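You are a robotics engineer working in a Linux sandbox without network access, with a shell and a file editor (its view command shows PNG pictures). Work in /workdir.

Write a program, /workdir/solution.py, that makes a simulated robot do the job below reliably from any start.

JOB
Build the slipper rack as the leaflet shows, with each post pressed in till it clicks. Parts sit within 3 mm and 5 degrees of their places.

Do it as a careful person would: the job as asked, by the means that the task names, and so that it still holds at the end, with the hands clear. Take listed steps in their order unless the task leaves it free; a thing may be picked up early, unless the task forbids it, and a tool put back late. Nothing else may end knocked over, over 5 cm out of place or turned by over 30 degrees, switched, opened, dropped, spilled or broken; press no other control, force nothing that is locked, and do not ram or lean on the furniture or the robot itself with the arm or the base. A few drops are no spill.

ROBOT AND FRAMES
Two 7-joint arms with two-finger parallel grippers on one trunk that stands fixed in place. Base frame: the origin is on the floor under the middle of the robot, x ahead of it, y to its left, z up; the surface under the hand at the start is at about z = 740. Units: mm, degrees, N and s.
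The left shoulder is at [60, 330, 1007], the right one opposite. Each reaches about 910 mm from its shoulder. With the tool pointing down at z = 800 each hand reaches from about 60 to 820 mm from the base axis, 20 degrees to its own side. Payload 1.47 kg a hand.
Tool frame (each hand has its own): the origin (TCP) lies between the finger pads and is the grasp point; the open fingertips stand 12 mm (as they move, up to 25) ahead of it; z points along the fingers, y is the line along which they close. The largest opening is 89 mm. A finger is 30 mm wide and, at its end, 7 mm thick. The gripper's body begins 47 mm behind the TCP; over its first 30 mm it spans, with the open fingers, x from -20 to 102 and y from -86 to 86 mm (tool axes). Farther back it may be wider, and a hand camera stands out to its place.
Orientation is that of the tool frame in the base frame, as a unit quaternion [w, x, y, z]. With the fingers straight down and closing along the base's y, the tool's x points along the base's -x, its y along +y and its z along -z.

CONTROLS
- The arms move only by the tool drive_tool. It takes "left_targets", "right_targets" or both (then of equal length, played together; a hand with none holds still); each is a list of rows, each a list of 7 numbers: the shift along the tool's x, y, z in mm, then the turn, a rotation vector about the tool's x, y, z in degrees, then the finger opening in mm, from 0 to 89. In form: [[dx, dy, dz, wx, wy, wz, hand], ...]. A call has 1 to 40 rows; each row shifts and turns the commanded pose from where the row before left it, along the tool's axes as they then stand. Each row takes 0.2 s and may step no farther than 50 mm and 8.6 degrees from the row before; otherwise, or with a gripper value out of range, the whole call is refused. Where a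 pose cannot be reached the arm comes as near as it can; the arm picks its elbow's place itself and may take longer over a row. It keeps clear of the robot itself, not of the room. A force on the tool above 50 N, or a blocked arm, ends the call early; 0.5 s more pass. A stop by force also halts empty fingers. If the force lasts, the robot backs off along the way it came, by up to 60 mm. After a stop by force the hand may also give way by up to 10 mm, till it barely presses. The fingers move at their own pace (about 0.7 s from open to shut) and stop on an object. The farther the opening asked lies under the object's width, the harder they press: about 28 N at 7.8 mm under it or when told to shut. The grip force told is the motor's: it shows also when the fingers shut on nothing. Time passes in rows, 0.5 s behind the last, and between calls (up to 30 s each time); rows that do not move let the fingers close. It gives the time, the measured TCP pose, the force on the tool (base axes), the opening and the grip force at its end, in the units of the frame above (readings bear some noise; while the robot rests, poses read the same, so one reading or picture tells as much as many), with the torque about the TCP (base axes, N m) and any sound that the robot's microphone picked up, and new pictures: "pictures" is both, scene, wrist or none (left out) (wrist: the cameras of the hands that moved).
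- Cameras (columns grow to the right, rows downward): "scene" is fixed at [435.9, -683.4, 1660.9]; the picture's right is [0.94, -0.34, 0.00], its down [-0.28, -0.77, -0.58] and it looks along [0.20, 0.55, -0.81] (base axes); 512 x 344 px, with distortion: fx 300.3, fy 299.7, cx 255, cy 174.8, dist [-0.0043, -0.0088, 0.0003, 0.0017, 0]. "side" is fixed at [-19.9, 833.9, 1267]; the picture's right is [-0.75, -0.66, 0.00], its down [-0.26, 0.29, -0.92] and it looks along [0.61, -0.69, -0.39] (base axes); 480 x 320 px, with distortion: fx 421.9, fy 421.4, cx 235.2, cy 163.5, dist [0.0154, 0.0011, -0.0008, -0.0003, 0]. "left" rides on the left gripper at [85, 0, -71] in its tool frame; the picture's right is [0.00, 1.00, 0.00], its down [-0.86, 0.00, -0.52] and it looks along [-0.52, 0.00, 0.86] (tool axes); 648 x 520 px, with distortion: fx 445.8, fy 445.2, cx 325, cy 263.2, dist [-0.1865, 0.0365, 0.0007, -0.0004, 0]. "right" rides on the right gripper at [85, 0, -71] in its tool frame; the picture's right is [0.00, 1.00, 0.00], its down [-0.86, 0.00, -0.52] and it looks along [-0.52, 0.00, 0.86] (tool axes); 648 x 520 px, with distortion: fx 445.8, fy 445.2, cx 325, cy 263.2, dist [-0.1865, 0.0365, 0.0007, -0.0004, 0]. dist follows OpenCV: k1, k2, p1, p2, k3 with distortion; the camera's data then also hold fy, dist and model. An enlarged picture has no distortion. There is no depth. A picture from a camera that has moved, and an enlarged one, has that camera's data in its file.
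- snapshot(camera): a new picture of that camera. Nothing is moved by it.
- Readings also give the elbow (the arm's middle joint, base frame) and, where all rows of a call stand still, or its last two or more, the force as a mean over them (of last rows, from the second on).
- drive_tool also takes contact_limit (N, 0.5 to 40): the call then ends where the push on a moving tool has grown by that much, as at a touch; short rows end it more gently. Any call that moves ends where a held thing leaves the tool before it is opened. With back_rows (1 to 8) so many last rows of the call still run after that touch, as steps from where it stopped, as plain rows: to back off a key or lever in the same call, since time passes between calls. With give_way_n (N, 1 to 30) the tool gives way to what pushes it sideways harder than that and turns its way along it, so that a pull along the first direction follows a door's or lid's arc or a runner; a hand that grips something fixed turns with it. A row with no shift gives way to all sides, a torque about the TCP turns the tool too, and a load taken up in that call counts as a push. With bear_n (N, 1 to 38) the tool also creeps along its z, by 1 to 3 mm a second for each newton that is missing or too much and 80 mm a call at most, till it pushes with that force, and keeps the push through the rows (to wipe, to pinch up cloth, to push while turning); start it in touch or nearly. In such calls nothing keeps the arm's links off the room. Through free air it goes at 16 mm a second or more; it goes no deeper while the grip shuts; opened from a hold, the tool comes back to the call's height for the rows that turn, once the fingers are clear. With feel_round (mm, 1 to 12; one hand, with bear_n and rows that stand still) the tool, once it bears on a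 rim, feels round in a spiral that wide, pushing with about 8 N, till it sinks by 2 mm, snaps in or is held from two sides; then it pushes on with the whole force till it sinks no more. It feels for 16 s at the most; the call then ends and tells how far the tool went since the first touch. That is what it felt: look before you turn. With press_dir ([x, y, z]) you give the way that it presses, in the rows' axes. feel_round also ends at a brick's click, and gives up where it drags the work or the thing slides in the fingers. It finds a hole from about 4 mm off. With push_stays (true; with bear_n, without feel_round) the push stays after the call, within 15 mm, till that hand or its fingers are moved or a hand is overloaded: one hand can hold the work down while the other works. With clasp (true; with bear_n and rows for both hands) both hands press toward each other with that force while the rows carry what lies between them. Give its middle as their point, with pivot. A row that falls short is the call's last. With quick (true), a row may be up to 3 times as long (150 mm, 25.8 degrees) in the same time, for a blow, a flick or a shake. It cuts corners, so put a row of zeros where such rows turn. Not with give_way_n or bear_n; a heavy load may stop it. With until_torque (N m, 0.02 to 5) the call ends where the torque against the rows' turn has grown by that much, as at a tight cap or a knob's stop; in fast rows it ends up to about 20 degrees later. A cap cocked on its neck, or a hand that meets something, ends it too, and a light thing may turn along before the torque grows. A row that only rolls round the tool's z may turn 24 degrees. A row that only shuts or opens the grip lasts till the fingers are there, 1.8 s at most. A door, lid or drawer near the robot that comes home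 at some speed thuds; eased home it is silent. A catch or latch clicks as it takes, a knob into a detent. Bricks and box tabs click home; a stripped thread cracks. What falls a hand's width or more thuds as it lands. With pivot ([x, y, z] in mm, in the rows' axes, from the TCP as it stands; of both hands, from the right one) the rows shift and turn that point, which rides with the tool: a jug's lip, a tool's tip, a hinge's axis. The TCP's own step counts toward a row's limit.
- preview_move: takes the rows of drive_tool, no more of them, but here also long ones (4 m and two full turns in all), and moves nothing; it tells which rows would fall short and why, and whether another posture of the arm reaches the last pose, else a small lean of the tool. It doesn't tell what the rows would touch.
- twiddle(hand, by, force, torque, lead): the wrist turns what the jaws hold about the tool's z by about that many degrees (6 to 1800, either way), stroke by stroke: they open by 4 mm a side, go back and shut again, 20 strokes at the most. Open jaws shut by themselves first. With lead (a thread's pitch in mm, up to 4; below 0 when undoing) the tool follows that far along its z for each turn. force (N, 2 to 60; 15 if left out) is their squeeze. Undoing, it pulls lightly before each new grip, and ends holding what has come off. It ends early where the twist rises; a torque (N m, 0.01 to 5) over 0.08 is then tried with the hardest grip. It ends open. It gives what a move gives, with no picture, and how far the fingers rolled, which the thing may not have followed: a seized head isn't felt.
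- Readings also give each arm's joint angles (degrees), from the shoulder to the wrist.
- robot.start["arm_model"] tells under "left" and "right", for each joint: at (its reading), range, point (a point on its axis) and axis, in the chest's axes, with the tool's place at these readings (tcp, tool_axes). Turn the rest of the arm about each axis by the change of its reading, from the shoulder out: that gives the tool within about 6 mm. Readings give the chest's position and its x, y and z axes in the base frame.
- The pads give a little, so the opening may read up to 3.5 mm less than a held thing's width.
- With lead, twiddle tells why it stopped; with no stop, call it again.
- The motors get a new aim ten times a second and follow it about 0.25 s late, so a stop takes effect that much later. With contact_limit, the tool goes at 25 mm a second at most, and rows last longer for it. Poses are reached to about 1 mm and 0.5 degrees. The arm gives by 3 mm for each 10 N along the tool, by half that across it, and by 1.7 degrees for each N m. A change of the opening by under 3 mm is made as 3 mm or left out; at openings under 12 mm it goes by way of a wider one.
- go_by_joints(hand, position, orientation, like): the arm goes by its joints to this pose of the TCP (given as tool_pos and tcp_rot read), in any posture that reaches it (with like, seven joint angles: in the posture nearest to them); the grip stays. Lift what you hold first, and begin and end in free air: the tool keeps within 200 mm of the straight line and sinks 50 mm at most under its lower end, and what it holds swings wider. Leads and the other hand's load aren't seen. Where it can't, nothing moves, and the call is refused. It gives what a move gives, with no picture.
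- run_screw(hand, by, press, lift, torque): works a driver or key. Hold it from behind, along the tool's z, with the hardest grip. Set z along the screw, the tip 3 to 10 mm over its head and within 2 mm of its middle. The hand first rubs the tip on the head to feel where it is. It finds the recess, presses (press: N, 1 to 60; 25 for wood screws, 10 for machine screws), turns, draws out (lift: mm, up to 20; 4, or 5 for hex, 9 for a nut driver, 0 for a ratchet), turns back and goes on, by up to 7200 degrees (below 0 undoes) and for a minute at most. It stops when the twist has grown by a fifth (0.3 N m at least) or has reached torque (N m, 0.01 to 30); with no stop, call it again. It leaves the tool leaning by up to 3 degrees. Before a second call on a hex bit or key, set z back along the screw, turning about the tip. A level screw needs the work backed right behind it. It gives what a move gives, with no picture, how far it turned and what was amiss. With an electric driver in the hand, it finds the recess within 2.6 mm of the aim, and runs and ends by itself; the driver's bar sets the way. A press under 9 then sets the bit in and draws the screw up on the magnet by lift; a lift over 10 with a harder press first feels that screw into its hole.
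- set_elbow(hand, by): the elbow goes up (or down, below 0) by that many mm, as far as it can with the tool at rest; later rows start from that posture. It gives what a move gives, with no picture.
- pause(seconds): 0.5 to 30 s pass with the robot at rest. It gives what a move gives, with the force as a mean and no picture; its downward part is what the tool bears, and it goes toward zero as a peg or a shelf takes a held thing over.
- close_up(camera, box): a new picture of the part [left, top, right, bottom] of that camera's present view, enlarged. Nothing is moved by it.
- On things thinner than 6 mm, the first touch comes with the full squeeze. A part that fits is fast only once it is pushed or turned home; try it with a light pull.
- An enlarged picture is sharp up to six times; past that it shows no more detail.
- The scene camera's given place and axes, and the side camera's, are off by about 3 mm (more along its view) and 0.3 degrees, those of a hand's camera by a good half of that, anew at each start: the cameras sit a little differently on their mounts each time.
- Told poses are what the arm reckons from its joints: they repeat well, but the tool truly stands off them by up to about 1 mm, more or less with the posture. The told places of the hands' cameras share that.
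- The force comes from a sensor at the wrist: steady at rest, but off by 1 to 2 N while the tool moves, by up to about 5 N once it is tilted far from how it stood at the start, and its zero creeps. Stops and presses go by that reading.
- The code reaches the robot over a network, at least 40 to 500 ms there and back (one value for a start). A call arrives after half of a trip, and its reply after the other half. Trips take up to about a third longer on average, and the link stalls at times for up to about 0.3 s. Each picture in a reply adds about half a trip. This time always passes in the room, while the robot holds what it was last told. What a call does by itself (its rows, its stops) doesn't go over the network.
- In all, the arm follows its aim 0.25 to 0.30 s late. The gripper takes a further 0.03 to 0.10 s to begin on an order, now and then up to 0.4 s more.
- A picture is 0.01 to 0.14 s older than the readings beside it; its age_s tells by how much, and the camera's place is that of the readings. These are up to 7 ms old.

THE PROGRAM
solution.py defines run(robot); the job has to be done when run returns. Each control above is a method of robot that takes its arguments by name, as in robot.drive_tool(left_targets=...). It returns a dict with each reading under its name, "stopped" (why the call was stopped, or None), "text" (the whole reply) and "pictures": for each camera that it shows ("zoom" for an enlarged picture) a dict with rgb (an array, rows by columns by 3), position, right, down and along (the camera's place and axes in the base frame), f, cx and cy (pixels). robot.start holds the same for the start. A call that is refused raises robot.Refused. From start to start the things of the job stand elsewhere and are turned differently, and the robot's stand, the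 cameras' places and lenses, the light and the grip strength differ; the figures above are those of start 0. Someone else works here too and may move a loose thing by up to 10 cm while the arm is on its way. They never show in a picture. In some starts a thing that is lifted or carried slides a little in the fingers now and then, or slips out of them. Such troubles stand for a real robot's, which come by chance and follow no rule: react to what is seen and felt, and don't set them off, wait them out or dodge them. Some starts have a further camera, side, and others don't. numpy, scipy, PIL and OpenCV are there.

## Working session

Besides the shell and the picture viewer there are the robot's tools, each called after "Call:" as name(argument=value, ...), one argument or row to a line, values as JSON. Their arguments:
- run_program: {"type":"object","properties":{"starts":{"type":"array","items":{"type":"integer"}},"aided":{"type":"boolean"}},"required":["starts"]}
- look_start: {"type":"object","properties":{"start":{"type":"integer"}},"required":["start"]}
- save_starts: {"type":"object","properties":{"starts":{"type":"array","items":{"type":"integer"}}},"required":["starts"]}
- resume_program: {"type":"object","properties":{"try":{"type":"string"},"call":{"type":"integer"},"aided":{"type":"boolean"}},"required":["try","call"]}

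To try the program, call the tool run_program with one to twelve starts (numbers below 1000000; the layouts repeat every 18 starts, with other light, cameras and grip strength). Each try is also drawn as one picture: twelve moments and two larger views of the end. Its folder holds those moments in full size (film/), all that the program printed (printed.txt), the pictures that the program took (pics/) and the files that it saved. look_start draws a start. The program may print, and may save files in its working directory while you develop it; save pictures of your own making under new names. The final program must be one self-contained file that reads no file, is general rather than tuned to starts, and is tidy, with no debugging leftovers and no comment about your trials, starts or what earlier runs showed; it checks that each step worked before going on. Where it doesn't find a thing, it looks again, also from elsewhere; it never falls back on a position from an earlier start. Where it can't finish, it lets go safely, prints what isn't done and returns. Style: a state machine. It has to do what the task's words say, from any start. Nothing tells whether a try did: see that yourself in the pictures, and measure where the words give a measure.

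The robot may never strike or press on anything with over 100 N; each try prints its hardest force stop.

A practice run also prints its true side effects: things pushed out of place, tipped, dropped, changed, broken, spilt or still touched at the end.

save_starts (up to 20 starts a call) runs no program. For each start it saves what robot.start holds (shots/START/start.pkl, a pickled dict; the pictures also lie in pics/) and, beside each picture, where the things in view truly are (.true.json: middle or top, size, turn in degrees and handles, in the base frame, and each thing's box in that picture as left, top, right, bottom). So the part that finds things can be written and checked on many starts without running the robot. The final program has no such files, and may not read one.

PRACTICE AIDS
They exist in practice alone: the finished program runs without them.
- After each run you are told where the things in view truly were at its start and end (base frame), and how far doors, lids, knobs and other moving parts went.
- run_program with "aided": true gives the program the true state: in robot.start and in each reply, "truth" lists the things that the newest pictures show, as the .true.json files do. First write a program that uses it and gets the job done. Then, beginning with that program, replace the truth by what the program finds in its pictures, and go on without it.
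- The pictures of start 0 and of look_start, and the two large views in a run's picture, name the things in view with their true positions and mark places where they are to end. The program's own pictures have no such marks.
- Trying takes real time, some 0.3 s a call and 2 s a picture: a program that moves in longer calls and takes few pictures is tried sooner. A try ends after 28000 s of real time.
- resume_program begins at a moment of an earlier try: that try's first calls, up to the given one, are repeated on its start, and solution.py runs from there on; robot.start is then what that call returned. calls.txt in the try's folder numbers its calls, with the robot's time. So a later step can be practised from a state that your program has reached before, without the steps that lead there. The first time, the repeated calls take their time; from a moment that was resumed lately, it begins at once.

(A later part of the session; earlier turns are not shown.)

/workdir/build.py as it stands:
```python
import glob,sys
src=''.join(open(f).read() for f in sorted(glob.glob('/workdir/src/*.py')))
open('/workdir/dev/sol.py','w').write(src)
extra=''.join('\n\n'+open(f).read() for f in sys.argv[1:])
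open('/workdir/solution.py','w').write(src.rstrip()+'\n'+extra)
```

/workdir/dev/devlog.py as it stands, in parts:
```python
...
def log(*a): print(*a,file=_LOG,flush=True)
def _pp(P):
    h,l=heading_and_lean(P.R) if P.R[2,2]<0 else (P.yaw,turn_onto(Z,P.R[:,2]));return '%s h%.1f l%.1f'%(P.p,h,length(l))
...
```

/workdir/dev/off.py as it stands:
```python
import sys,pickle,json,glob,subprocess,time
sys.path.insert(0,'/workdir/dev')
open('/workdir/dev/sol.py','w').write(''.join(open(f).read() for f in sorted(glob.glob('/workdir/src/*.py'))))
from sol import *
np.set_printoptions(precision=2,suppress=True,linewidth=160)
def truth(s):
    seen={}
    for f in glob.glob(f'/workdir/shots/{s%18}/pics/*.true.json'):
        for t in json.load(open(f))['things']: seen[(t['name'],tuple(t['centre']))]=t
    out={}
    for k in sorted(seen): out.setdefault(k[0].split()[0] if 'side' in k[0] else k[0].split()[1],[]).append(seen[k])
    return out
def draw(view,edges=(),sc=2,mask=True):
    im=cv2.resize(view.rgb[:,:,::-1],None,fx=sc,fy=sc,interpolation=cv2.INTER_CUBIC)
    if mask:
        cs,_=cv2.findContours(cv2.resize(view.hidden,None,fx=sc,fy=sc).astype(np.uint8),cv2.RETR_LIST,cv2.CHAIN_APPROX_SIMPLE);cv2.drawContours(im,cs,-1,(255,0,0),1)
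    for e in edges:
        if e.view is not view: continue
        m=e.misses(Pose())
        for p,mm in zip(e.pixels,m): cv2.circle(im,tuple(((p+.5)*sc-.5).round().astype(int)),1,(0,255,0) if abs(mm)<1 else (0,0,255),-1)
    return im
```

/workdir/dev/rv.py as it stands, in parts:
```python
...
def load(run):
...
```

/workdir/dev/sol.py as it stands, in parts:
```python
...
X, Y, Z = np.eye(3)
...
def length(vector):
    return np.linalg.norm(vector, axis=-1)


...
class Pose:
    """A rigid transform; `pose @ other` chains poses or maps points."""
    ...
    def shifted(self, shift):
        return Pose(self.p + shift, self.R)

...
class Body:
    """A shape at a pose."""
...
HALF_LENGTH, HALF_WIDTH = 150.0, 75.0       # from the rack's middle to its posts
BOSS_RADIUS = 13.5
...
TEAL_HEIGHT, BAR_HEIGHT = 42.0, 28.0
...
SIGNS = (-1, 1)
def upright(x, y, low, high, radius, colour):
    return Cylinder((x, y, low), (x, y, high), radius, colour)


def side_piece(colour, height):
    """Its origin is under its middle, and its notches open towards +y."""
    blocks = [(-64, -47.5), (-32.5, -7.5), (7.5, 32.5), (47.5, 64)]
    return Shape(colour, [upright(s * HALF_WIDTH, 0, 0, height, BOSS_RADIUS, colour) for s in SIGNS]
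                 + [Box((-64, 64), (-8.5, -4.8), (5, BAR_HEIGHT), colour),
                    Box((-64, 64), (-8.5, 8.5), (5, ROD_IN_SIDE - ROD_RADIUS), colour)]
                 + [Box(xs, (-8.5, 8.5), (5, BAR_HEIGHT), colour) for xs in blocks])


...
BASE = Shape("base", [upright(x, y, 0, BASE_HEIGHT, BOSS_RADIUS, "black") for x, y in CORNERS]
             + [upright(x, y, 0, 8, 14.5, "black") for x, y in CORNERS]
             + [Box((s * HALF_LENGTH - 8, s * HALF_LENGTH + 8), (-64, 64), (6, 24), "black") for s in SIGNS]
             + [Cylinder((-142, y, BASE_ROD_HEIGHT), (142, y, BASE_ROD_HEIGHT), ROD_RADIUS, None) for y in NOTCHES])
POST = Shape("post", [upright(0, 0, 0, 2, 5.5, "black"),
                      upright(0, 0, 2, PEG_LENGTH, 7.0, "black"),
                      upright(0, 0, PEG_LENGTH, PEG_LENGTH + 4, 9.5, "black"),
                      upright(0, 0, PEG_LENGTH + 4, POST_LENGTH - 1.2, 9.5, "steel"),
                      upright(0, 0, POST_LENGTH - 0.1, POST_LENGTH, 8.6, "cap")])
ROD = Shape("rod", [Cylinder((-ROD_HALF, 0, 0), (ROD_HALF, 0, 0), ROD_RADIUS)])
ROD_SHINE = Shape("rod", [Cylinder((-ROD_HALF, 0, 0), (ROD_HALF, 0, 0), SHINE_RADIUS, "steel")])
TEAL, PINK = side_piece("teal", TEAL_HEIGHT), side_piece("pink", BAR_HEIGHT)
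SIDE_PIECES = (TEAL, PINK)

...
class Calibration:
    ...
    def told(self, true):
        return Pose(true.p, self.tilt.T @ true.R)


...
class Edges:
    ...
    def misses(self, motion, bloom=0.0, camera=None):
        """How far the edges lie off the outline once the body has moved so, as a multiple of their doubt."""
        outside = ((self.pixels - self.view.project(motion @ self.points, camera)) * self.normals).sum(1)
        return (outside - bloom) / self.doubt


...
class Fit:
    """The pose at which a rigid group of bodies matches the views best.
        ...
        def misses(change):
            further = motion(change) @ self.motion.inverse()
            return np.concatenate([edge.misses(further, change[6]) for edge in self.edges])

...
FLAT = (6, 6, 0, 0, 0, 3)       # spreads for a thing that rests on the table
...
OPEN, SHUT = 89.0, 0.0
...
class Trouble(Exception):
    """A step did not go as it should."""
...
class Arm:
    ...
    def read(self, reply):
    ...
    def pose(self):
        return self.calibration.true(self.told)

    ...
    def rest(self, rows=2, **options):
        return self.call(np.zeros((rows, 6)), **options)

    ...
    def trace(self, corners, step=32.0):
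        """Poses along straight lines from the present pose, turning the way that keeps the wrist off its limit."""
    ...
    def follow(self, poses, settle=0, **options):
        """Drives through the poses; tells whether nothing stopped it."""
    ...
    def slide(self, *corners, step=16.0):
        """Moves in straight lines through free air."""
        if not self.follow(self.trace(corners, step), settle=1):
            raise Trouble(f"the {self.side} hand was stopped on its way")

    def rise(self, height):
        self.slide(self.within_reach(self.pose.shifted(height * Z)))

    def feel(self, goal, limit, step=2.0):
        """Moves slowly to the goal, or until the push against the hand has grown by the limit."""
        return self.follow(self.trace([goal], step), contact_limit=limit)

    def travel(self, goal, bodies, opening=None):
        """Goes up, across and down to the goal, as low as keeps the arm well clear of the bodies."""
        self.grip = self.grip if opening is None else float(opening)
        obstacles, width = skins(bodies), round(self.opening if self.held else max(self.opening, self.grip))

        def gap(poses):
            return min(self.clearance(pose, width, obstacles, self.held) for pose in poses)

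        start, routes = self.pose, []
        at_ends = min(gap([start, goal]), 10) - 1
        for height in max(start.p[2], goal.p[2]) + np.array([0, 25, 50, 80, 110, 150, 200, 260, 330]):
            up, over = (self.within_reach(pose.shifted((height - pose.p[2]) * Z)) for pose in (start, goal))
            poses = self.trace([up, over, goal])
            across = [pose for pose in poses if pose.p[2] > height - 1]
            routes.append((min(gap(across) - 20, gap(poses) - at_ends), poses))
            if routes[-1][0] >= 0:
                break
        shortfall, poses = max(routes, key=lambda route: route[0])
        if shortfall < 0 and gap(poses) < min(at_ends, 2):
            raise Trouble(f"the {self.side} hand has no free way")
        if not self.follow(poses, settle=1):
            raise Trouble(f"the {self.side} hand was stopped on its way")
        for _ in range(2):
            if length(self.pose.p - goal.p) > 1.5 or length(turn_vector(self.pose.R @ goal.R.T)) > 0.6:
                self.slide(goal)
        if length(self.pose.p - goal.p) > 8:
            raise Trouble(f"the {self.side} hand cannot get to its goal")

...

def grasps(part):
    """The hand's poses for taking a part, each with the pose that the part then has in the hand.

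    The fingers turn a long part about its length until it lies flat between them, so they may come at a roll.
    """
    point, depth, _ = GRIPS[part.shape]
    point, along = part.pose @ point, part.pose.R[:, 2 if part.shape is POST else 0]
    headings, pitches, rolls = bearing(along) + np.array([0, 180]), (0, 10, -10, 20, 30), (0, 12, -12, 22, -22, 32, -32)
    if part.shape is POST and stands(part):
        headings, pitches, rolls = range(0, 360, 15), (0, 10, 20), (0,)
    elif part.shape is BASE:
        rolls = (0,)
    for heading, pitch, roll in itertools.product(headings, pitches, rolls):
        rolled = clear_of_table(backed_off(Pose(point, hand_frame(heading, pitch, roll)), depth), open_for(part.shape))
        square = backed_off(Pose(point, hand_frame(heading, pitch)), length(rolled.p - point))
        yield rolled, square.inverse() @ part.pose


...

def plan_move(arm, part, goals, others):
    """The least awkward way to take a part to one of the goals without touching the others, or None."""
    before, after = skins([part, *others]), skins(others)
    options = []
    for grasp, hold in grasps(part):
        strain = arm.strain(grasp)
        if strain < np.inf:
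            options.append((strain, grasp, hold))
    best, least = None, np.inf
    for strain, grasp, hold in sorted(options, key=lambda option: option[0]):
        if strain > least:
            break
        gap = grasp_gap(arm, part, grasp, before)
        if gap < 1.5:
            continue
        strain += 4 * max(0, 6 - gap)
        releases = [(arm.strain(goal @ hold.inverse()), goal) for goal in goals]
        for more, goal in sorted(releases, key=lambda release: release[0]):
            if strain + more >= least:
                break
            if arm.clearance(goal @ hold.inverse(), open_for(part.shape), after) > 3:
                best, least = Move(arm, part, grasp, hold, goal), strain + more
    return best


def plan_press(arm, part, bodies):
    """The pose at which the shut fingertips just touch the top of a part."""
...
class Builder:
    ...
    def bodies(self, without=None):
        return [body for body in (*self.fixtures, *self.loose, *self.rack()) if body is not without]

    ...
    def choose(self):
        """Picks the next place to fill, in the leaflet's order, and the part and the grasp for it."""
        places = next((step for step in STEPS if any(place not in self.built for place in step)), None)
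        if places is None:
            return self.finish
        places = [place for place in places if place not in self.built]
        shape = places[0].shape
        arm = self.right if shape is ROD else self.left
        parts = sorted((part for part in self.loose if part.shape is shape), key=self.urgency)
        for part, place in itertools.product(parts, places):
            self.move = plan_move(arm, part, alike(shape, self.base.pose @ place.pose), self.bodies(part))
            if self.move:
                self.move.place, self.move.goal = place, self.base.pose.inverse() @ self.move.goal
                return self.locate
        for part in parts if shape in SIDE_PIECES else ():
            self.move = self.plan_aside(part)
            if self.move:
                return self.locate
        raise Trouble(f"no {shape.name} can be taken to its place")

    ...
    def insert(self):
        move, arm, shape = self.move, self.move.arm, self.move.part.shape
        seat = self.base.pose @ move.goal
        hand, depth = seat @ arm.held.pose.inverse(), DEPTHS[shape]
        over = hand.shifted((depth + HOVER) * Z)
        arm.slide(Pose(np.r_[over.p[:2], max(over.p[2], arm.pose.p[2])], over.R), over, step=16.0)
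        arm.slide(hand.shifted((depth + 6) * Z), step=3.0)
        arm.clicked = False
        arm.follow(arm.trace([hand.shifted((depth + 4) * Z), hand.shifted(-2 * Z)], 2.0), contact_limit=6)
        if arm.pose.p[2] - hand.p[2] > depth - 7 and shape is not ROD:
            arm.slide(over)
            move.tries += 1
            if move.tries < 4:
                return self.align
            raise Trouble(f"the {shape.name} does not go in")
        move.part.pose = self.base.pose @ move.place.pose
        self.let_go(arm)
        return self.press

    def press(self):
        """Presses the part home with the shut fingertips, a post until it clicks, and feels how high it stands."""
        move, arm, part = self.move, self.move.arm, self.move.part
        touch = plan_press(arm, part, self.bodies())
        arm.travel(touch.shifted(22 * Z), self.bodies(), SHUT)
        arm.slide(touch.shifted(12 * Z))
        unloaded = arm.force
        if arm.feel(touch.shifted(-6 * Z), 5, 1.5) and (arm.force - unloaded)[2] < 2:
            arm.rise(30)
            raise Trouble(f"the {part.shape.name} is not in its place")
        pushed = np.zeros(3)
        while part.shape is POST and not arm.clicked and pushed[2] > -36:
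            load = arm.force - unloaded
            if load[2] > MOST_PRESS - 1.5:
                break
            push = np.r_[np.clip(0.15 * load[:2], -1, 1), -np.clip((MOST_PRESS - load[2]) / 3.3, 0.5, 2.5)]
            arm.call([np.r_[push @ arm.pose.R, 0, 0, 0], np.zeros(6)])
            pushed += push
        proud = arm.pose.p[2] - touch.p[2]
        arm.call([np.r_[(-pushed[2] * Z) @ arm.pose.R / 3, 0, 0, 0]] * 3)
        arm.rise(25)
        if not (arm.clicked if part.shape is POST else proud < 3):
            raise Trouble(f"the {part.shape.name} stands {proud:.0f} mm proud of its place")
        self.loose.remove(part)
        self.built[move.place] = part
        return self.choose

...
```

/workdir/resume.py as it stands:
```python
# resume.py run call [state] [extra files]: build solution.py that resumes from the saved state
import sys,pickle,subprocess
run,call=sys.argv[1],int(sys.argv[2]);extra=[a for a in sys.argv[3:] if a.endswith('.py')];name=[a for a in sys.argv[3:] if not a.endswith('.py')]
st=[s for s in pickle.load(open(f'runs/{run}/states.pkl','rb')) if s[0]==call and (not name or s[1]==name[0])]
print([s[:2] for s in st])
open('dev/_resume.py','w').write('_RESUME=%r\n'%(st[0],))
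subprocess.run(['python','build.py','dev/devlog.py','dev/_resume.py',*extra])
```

```bash
cd /workdir && cut -c1-220 runs/014_start17/log.txt | grep -v '^\(left_\|right_\|chest\|t:\)'
```

```text
goal [569.7 185.  868.4] h-17.6 l0.1
    #196 l n5 [570.7 185.3 901.1] h-17.8 l0.3 F [-0.1  0.5 -0.3] w 17.2 j7 -6 el 1274 
    #197 l n4 [569.1 185.1 894.3] h-17.8 l0.4 F [ 0.   0.7 -0.4] w 16.8 j7 -7 el 1274 
    #198 l n4 [569.4 185.  890. ] h-17.4 l0.3 F [ 0.   0.5 -0.6] w 16.8 j7 -6 el 1273 
    #199 l n2 [569.8 184.8 888.6] h-17.4 l0.3 F [ 0.   0.7 -0.7] w 16.8 j7 -7 el 1272 
[-0.1, 0.0, -0.02]
    #200 l n2 [569.8 184.6 887.7] h-17.4 l0.3 F [ 0.2  0.5 -0.1] w 16.8 j7 -7 el 1272 
[-0.02, 0.02, -0.05]
    #201 l n2 [570.  184.8 887.2] h-17.4 l0.4 F [1.  1.  1.1] w 16.8 j7 -7 el 1272 
[0.01, 0.13, -0.09]
    #202 l n2 [570.1 185.7 886.6] h-17.6 l0.2 F [1.  1.8 1.9] w 16.8 j7 -7 el 1272 
[0.02, 0.2, -0.13]
    #203 l n2 [570.  185.5 886.5] h-17.7 l0.3 F [1.8 2.9 2.4] w 16.8 j7 -7 el 1272 
[0.05, 0.21, -0.22]
    #204 l n2 [570.1 185.4 886.2] h-17.7 l0.3 F [1.7 2.9 4. ] w 16.8 j7 -7 el 1271 
[0.11, 0.31, -0.23]
    #205 l n2 [570.4 185.4 885.7] h-17.7 l0.5 F [1.6 3.  5.4] w 16.8 j7 -7 el 1270 
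[0.17, 0.4, -0.22]
    #206 l n2 [570.7 185.5 885.3] h-17.8 l0.5 F [1.4 3.2 5.6] w 16.8 j7 -7 el 1271 
[0.17, 0.41, -0.24]
    #207 l n2 [570.3 186.2 879.7] h-17.8 l0.0 F [ 1.2  3.1 -0.1] w 16.8 j7 -7 el 1271 
[0.02, -0.01, -0.23]
    #208 l n2 [570.3 186.2 879.4] h-17.8 l0.0 F [1.7 2.8 0.9] w 17.2 j7 -7 el 1271 
[0.02, 0.03, -0.22]
    #209 l n5 [570.4 186.2 869.6] h-17.7 l0.1 F [ 0.7  0.9 -0.2] w 17.2 j7 -7 el 1269 
 [0.0, -0.1, -0.3]
left joints allow a turn about the tool's z of: [180.0, -210.0]
    #210 l n5 [570.3 186.2 868.4] h-17.7 l0.3 F [1.4 0.7 5.7] w 17.2 j7 -7 el 1269 
-0.1, -0.2]
left joints allow a turn about the tool's z of: [180.0, -210.0]
    #211 l n5 [570.3 186.2 868.4] h-17.7 l0.3 F [0.9 0.7 7.2] w 17.2 j7 -7 el 1269 
0.1, -0.2]
left joints allow a turn about the tool's z of: [180.0, -210.0]
```

```bash
cd /workdir && sed -n '/> insert t 681/,/> choose/p' runs/013_start7/log.txt | cut -c1-150;  sed -n '/> insert t 809/,/> choose/p' runs/013_start7/log.txt | cut -c1-150; cat > dev/x1.py <<'E'
def experiment(b):
    move, arm, part = b.move, b.move.arm, b.move.part
    touch = plan_press(arm, part, b.bodies())
    log('touch',_pp(touch))
    arm.travel(touch.shifted(22 * Z), b.bodies(), SHUT)
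    arm.slide(touch.shifted(12 * Z))
    arm.feel(touch.shifted(-6 * Z), 5, 1.5)
    for n in (8,20,30,38):
        r=arm.call(np.zeros((4,6)),bear_n=n,give_way_n=2,press_dir=list(map(float,-Z@arm.pose.R)));log(r['left_torque'])
    arm.rest()
    arm.rise(25)
E
python resume.py 013_start7 333 press dev/x1.py
```

```text
> insert t 681.4 call 328
    #329 l n4 [595.9 240.6 994.6] h-9.4 l10.2 F [-0.1  0.4 -0.5] w 18.8 j7 0 el 1294 
    #330 l n4 [595.1 242.1 987.1] h-9.4 l10.3 F [-0.1  0.4 -0.5] w 18.8 j7 0 el 1293 
    #331 l n13 [595.3 241.7 966.2] h-9.5 l10.5 F [0.1 0.3 0.2] w 18.8 j7 0 el 1291 ['stopped in row 13 (left hand): the force on the tool changed by a
    #332 l n1 [595.3 241.7 966.1] h-9.5 l10.5 F [ 0.   0.4 -0.3] w 31.6 j7 0 el 1291 
    #333 l n4 [ 594.9  242.2 1011.1] h-9.4 l10.6 F [-0.2  0.3 -0.1] w 31.6 j7 0 el 1295 
> press t 691.0 call 333
    #334 l n5 [ 596.4  240.7 1024.2] h-9.5 l0.2 F [0.4 0.3 0.3] w 0.0 j7 0 el 1280 
    #335 l n2 [ 596.   241.5 1015. ] h-9.5 l0.3 F [ 0.  -0.1  0.6] w 0.0 j7 -1 el 1280 
    #336 l n13 [ 596.9  241.8 1004.8] h-9.5 l0.3 F [-0.1  0.4  0.7] w 0.0 j7 -1 el 1281 ['stopped in row 11 (left hand): the force on the tool changed
    #337 l n2 [ 596.5  241.7 1004.7] h-9.5 l0.3 F [-0.2  0.3  4.7] w 0.0 j7 -1 el 1280 
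    #338 l n2 [ 597.2  241.5 1004.7] h-9.5 l0.4 F [-0.4  0.5  7.2] w 0.0 j7 -1 el 1280 
    #339 l n2 [ 597.   242.2 1004.6] h-9.5 l0.4 F [-1.   0.8  9.5] w 0.0 j7 -1 el 1281 
    #340 l n2 [ 598.   241.6 1004.7] h-9.5 l0.4 F [-1.   0.1 13.5] w 0.0 j7 -1 el 1281 
    #341 l n2 [ 597.7  241.7 1004.7] h-9.5 l0.6 F [-1.2  0.3 16.3] w 0.0 j7 -1 el 1281 
    #342 l n2 [ 598.   241.7 1004.6] h-9.5 l0.7 F [-1.3  0.3 20.1] w 0.0 j7 -1 el 1281 
    #343 l n2 [ 597.7  241.7 1003.6] h-9.5 l0.7 F [-3.3  0.2 22.1] w 0.0 j7 -1 el 1281 ['heard: snap']
    #344 l n3 [ 595.   242.5 1004.4] h-9.5 l0.3 F [0.2 0.1 0.2] w 0.0 j7 -1 el 1281 
    #345 l n3 [ 595.4  242.5 1029.8] h-9.5 l0.1 F [0.1 0.2 0.1] w 0.0 j7 -1 el 1280 
> choose t 706.3 call 345
> insert t 809.2 call 395
    #396 l n5 [ 523.3  240.4 1027.9] h-0.1 l0.1 F [ 0.1  0.  -0.3] w 19.2 j7 11 el 1300 
    #397 l n4 [ 523.2  240.5 1024.5] h0.0 l0.3 F [ 0.8 -0.1  4.5] w 18.8 j7 11 el 1300 
    #398 l n16 [ 522.7  241.3 1019.6] h-0.1 l0.2 F [-0.3  0.3 -0.2] w 16.8 j7 11 el 1301 ['stopped in row 5 (left hand): the force on the tool changed
    #399 l n2 [ 522.4  241.2 1027.8] h-0.0 l0.4 F [-0.1 -0.1 -0.4] w 16.8 j7 11 el 1301 
> align t 815.8 call 399
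    #400 l n5 [ 521.9  195.6 1031.9] h0.0 l0.2 F [-0.1  0.  -0.4] w 16.8 j7 16 el 1300 
    #401 l n2 [ 521.9  195.5 1031.9] h0.0 l0.2 F [-0.1 -0.1 -0.4] w 16.8 j7 16 el 1300 
   fit v[51] pink pink [-0.5  1.1  5.4 -0.  -1.6  0.1  0. ] share 0.83 n 143 [ 521.3  195.2 1025.6] h-0.1 l1.4
   fit v[51] base black+teal+pink+cap [-0.5 -0.   0.   0.   0.   0.  -0.1] share 0.70 n 300 [522.3 241.2 958. ] h89.9 l0.0
> insert t 818.5 call 401
    #402 l n5 [ 523.3  240.5 1034.4] h-0.1 l1.8 F [-0.1 -0.1 -0.3] w 16.8 j7 11 el 1302 
    #403 l n4 [ 523.5  241.4 1026.8] h-0.1 l1.8 F [-0.3  0.  -0.3] w 16.8 j7 11 el 1302 
    #404 l n14 [ 522.7  241.8 1005. ] h0.5 l1.4 F [-0.1 -0.2 -0.6] w 16.8 j7 11 el 1301 ['stopped in row 14 (left hand): the force on the tool changed
    #405 l n1 [ 522.7  241.6 1005.1] h0.5 l1.4 F [-0.3  0.2  0. ] w 32.0 j7 11 el 1301 
    #406 l n4 [ 522.1  242.  1050.2] h0.5 l1.4 F [-0.5  0.2  0. ] w 32.4 j7 11 el 1302 
> press t 828.4 call 406
    #407 l n4 [ 522.5  241.  1032.9] h0.3 l0.1 F [-0.4  0.   0.3] w 0.0 j7 11 el 1302 
    #408 l n2 [ 522.7  240.8 1022.5] h0.3 l0.1 F [-0.2 -0.2  0.1] w 0.0 j7 11 el 1301 
    #409 l n12 [ 522.8  241.2 1011.8] h0.3 l0.1 F [-0.4 -0.1  1.6] w 0.0 j7 11 el 1301 ['stopped in row 11 (left hand): the force on the tool changed 
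    #410 l n3 [ 522.8  241.3 1011.8] h0.3 l0.1 F [-0.3 -0.2  0.5] w 0.0 j7 11 el 1301 
    #411 l n3 [ 522.3  241.3 1036.6] h0.3 l0.2 F [ 0.  -0.1  0.2] w 0.0 j7 11 el 1302 
> choose t 836.5 call 411
[(333, 'press')]
```

Call:
resume_program(
  try="013_start7",
  call=333,
)

```text
start 7: the program ran to its end; ended at 705 s after 9 calls; force stops 0; side effects: slipper top post is still touched; picture: runs/015_start7/film.png
truly, at the start (base frame, mm): rack base middle [581.0, 98.0, 753.0], turned -109.0 degrees; teal side piece middle [478.0, 446.0, 761.0], turned 7.0 degrees; teal side piece middle [663.0, 474.0, 761.0], turned -175.0 degrees; shelf rod middle [625.0, -146.0, 762.0], turned 90.0 degrees; shelf rod middle [625.0, -184.0, 762.0], turned 90.0 degrees; shelf rod middle [625.0, -226.0, 762.0], turned 90.0 degrees; pink side piece middle [569.0, 397.0, 754.0], turned -2.0 degrees; pink side piece middle [866.0, 420.0, 754.0], turned 0.0 degrees; shelf rod middle [625.0, -266.0, 762.0], turned 90.0 degrees; shelf rod middle [625.0, -304.0, 762.0], turned 90.0 degrees; shelf rod middle [625.0, -344.0, 762.0], turned 90.0 degrees; rack post middle [720.0, 470.0, 799.0], turned -90.0 degrees; rack post middle [720.0, 420.0, 799.0], turned -90.0 degrees; rack post middle [720.0, 370.0, 799.0], turned -90.0 degrees; rack post middle [720.0, 320.0, 799.0], turned -90.0 degrees; rack post middle [770.0, 470.0, 799.0], turned -90.0 degrees
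truly, at the end (base frame, mm): rack base middle [523.0, 90.0, 753.0], turned -90.0 degrees; teal side piece middle [524.0, -61.0, 862.0], turned 90.0 degrees; teal side piece middle [522.0, 240.0, 862.0], turned -90.0 degrees; shelf rod middle [565.0, 89.0, 865.0], turned -180.0 degrees; shelf rod middle [523.0, 89.0, 865.0], turned -180.0 degrees; shelf rod middle [481.0, 89.0, 865.0], turned -180.0 degrees; pink side piece middle [569.0, 397.0, 754.0], turned -2.0 degrees; pink side piece middle [866.0, 420.0, 754.0], turned 0.0 degrees; shelf rod middle [625.0, -266.0, 762.0], turned 90.0 degrees; shelf rod middle [625.0, -304.0, 762.0], turned 90.0 degrees; shelf rod middle [625.0, -344.0, 762.0], turned 90.0 degrees; rack post middle [599.0, -60.0, 805.0], turned -170.0 degrees; rack post middle [449.0, -61.0, 805.0], turned 165.0 degrees; rack post middle [447.0, 239.0, 805.0], turned -150.0 degrees; rack post middle [599.0, -60.0, 922.0], turned -130.0 degrees; rack post middle [597.0, 240.0, 805.0], turned -150.0 degrees
```

```bash
cd /workdir && cut -c1-200 runs/015_start7/log.txt; sed -n '/> locate t 787/,/> insert t 809/p' runs/013_start7/log.txt | cut -c1-150; python dev/rv.py 3 0.9 013_start7:49,50,51,44,55,57
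```

```text
touch [ 596.2  241.3 1002.8] h-9.4 l0.0
    #334 l n5 [ 596.7  240.6 1024.6] h-9.5 l0.3 F [0.2 0.2 0.2] w 0.0 j7 0 el 1281 
    #335 l n2 [ 595.6  241.7 1015. ] h-9.5 l0.3 F [0.1 0.1 0.6] w 0.0 j7 -1 el 1280 
    #336 l n13 [ 596.4  241.6 1005.2] h-9.5 l0.2 F [0.2 0.1 1.1] w 0.0 j7 -1 el 1280 ['stopped in row 12 (left hand): the force on the tool changed by as muc']
    #337 l n4 [ 596.7  241.4 1005.1] h-9.5 l0.4 F [-0.8  0.   8.5] w 0.0 j7 -1 el 1280 
[-0.02, 0.08, 0.01]
    #338 l n4 [ 598.3  241.6 1004.8] h-9.5 l1.0 F [-1.1  0.  19.6] w 0.0 j7 -1 el 1280 
[-0.03, 0.15, 0.0]
    #339 l n4 [ 598.   241.1 1003.6] h-9.5 l1.0 F [-4.   0.2 30.3] w 0.0 j7 -1 el 1281 ['heard: snap']
[0.01, 0.29, 0.0]
    #340 l n4 [ 596.6  240.9 1003.7] h-9.5 l1.0 F [-3.2  0.4 37.5] w 0.0 j7 -1 el 1282 
[0.01, 0.29, 0.0]
    #341 l n2 [ 596.6  240.9 1003.7] h-9.6 l1.0 F [-3.   0.3 37.5] w 0.0 j7 -1 el 1281 
    #342 l n3 [ 594.3  241.8 1003.9] h-9.5 l0.4 F [2.5 0.  5.5] w 0.0 j7 -1 el 1281 
> locate t 787.5 call 387 pink [864.8 421.  740. ] -> [150.  -0. 218.]
    #388 l n27 [812.3 423.1 839.6] h88.9 l31.9 F [-1.1  0.7 -1.3] w 32.0 j7 60 el 1165 
    #389 l n2 [812.2 422.7 839.9] h88.9 l31.9 F [-1.   0.7 -1.3] w 32.0 j7 60 el 1165 
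   fit v[49] pink pink [-0.4  1.5  0.   0.   0.  -0.2  0.2] share 0.80 n 375 [866.4 421.4 740. ] h-91.2 l0.0
> grasp t 794.9 call 389
    #390 l n4 [827.8 421.6 818.2] h89.0 l31.8 F [-1.1  0.3 -1.4] w 32.0 j7 61 el 1141 
    #391 l n13 [854.5 421.3 776.8] h88.8 l31.8 F [-1.1  0.6 -1.4] w 32.0 j7 64 el 1088 
    #392 l n1 [855.9 421.1 782. ] h88.8 l32.2 F [-1.1  0.2  2.6] w 20.4 j7 64 el 1090 
    #393 l n6 [854.3 421.  817. ] h88.9 l32.1 F [-1.3  0.7 -1.9] w 19.6 j7 65 el 1111 
> align t 802.6 call 393
    #394 l n24 [ 524.6  194.8 1034.2] h-0.1 l0.3 F [-0.2 -0.3 -0.3] w 19.2 j7 16 el 1299 
    #395 l n2 [ 524.6  194.8 1034. ] h-0.1 l0.3 F [ 0.  -0.1 -0.4] w 19.2 j7 16 el 1299 
   fit v[50] pink pink [-0.4 -0.7 -1.7  0.  -0.1  0.   0.2] share 0.54 n 87 [ 523.8  196.4 1034.6] h-0.1 l0.1
   fit v[50] base black+teal+pink+cap [ 2.1  2.2  0.   0.   0.   0.  -0.2] share 0.66 n 271 [522.2 241.6 958. ] h89.9 l0.0
> insert t 809.2 call 395
```

View /workdir/v/a.png

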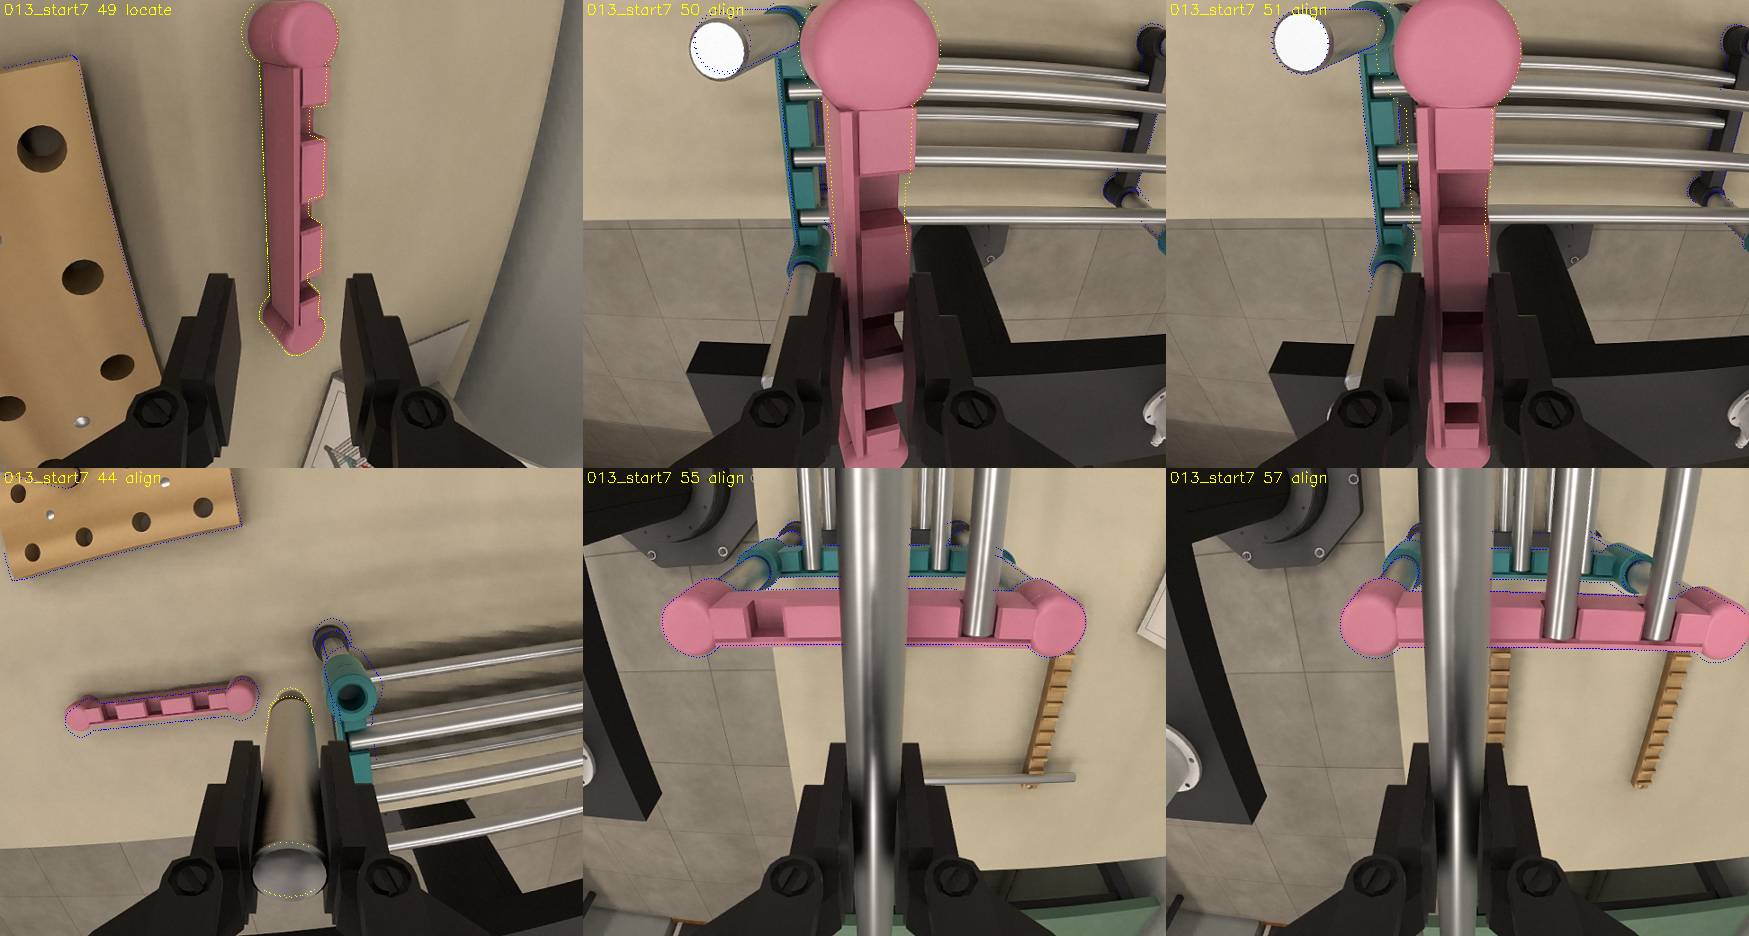

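```bash
cd /workdir && python - <<'E'
p='src/e_arm.py';s=open(p).read()
s=s.replace('''    def travel(self''','''    def bear(self, force, rows):
        """Pushes straight down with a force, giving way to all sides."""
        self.rest(rows, bear_n=force, give_way_n=1.5, press_dir=[*map(float, -Z @ self.told.R)])

    def travel(self''')
open(p,'w').write(s)
p='src/f_planning.py';s=open(p).read()
s=s.replace('''def grasps(part):
    """The hand's poses for taking a part, each with the pose that the part then has in the hand.

    The fingers turn a long part about its length until it lies flat between them, so they may come at a roll.
    """''','''def grasps(part, roughly=True):
    """The hand's poses for taking a part, each with the pose that the part then has in the hand.

    The fingers turn a long part about its length until it lies roughly flat between them, so they may come at
    a roll where that is good enough.
    """''')
s=s.replace('''    elif part.shape is BASE:
        rolls''','''    elif part.shape is BASE or not roughly:
        rolls''')
s=s.replace('def plan_move(arm, part, goals, others):','def plan_move(arm, part, goals, others, roughly=True):')
s=s.replace('''    for grasp, hold in grasps(part):
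        strain''','''    for grasp, hold in grasps(part, roughly):
        strain''')
open(p,'w').write(s)
p='src/g_builder.py';s=open(p).read()
s=s.replace('''self.base.pose @ place.pose), self.bodies(part))''','''self.base.pose @ place.pose), self.bodies(part), shape is ROD)''')
a=s.index('        arm.follow(arm.trace([hand.shifted((depth + 4)');b=s.index('        move.part.pose = self.base.pose @ move.place.pose')
s=s[:a]+'''        arm.follow(arm.trace([hand.shifted((depth + 4) * Z), hand.shifted(-2 * Z)], 2.0), contact_limit=4)
        for _ in range(3):
            before = arm.pose.p[2]
            if before - hand.p[2] < 4:
                break
            arm.bear(9, 4)
            if before - arm.pose.p[2] < 0.5:
                break
        if arm.force[2] > 3:
            arm.bear(1, 3)
        if arm.pose.p[2] - hand.p[2] > depth - 7 and shape is not ROD:
            arm.slide(over)
            move.tries += 1
            if move.tries < 4:
                return self.align
            raise Trouble(f"the {shape.name} does not go in")
'''+s[b:]
a=s.index('        pushed = np.zeros(3)');b=s.index('        if not (arm.clicked if')
s=s[:a]+'''        for force in (26, 38, 38) if part.shape is POST else (10,):
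            if not (part.shape is POST and arm.clicked):
                arm.bear(force, 5)
        proud = arm.pose.p[2] - touch.p[2]
        arm.bear(1, 6 if part.shape is POST else 3)
        arm.rise(25)
'''+s[b:]
open(p,'w').write(s)
p='src/b_parts.py';s=open(p).read()
s=s.replace('''def side_piece(colour, height):
    """Its origin is under its middle, and its notches open towards +y."""''','''def side_piece(colour, boss):
    """Its origin is under its middle, and its notches open towards +y. A boss is a list of heights and radii."""''')
s=s.replace('[upright(s * HALF_WIDTH, 0, 0, height, BOSS_RADIUS, colour) for s in SIGNS]','[upright(s * HALF_WIDTH, 0, 0, *size, colour) for s in SIGNS for size in boss]')
s=s.replace('''TEAL, PINK = side_piece("teal", TEAL_HEIGHT), side_piece("pink", BAR_HEIGHT)
''','''TEAL = side_piece("teal", [(TEAL_HEIGHT, BOSS_RADIUS)])
PINK = side_piece("pink", [(BAR_HEIGHT - 3, BOSS_RADIUS), (BAR_HEIGHT - 0.8, BOSS_RADIUS - 1.4)])
''')
open(p,'w').write(s)
E
cat > dev/t13.py <<'E'
from rv import *
import sol
V=load('013_start7')
for boss in ([(28,13.5)],[(26,13.5),(27.5,12.6)],[(25,13.5),(27.2,12.1)],[(24,13.5),(27,12)],[(25.5,13.5)],[(26.5,13.5)]):
    sh=side_piece('pink',boss);out=[]
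    for i in (47,48,49,51,53,55,57):
        v=V[i]
        if v.held and v.held.shape is PINK: b=v.held;f=Fit([v],[Body(sh,b.pose)],['pink'],v.tool,(1,1,4,.5,1,.3),reach=30)
        else:
            b=min((x for x in v.bodies if x.shape is PINK),key=lambda x:length(x.pose.p-v.tool.p))
            f=Fit([v],[Body(sh,b.pose)],['pink'],b.pose,FLAT,[v.held] if v.held else [],22)
        m=np.concatenate([e.misses(Pose(),f.change[6]) for e in f.edges]);out.append((np.log1p(m**2).mean(),f.change[6],f.share))
    print(boss,np.array(out).T.round(2).tolist())
E
python dev/t13.py; python dev/t5.py 7 8 10 12 15 | cut -c1-250; python build.py dev/devlog.py
```

```text
[(28, 13.5)] [[0.42, 0.22, 0.47, 0.44, 0.58, 0.73, 0.73], [-0.04, 0.42, 0.23, 0.25, 0.63, 0.69, 0.66], [0.82, 0.82, 0.8, 0.84, 0.78, 0.71, 0.66]]
[(26, 13.5), (27.5, 12.6)] [[0.36, 0.53, 0.43, 0.51, 0.46, 0.46, 0.58], [0.01, 0.35, 0.22, 0.09, 0.64, 0.7, 0.66], [0.89, 0.78, 0.86, 0.84, 0.83, 0.78, 0.72]]
[(25, 13.5), (27.2, 12.1)] [[0.37, 0.42, 0.5, 0.48, 0.36, 0.29, 0.42], [0.07, 0.37, 0.32, 0.15, 0.64, 0.72, 0.66], [0.87, 0.92, 0.82, 0.89, 0.86, 0.79, 0.74]]
[(24, 13.5), (27, 12)] [[0.41, 0.45, 0.53, 0.44, 0.36, 0.25, 0.34], [0.1, 0.23, 0.34, 0.1, 0.65, 0.74, 0.7], [0.87, 0.92, 0.8, 0.97, 0.84, 0.81, 0.74]]
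[(25.5, 13.5)] [[0.4, 0.45, 0.52, 0.5, 0.44, 0.32, 0.49], [0.07, 0.44, 0.3, 0.12, 0.64, 0.71, 0.65], [0.87, 0.9, 0.81, 0.85, 0.85, 0.81, 0.73]]
[(26.5, 13.5)] [[0.36, 0.53, 0.44, 0.51, 0.56, 0.54, 0.64], [0.02, 0.42, 0.2, 0.12, 0.64, 0.71, 0.67], [0.87, 0.77, 0.84, 0.83, 0.79, 0.74, 0.68]]
7 (array([516.,  82.]), 90) 2s  *ba1/1 po2/0 po0/0 po20/10 po0/0 te1/0 te1/0 ro0/0 ro0/0 ro0/1 po0/0 po10/10 po10/10 po10/10 pi1/0 *pi33/1 pi1/0 ro0/0 ro0/0 ro0/15
8 (array([548.,  42.]), 48) 2s  *ba1/1 po0/0 po0/0 po0/9 po0/0 te1/0 te1/0 ro0/0 ro0/0 ro0/0 po0/0 po0/0 po10/10 po0/0 pi1/0 *pi35/1 pi1/0 ro0/1 ro0/0 ro0/0
10 (array([516.,  98.]), 90) 1s  *ba0/1 po2/0 po0/0 po0/0 po20/10 te1/0 te7/0 ro0/0 ro0/0 ro0/0 po10/10 po0/0 po10/10 po10/10 pi1/0 *pi48/31 pi1/0 ro15/12 ro0/3 ro0/0
12 (array([468., 154.]), 90) 2s  *te1/1 *ba1/1 po0/0 po0/0 po10/0 po2/0 te6/0 te1/0 ro0/0 ro0/0 ro0/0 po0/0 po0/0 po0/0 po0/0 pi0/11 *pi28/12 pi1/0 ro15/12 ro0/8 ro0/0
15 (array([516.,  50.]), 90) 1s  *ba1/1 po0/0 po0/0 po0/0 po0/8 te1/0 te1/0 ro0/0 ro0/1 ro0/1 po12/10 po10/10 po10/10 po10/10 pi1/0 pi30/30 ro0/0 ro0/1 ro0/3
```

```bash
cd /workdir && sed -i 's/\[(BAR_HEIGHT - 3, BOSS_RADIUS), (BAR_HEIGHT - 0.8, BOSS_RADIUS - 1.4)\]/[(BAR_HEIGHT - 4, BOSS_RADIUS), (BAR_HEIGHT - 1, BOSS_RADIUS - 1.5)]/' src/b_parts.py && python build.py dev/devlog.py
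```

```text
(no output)
```

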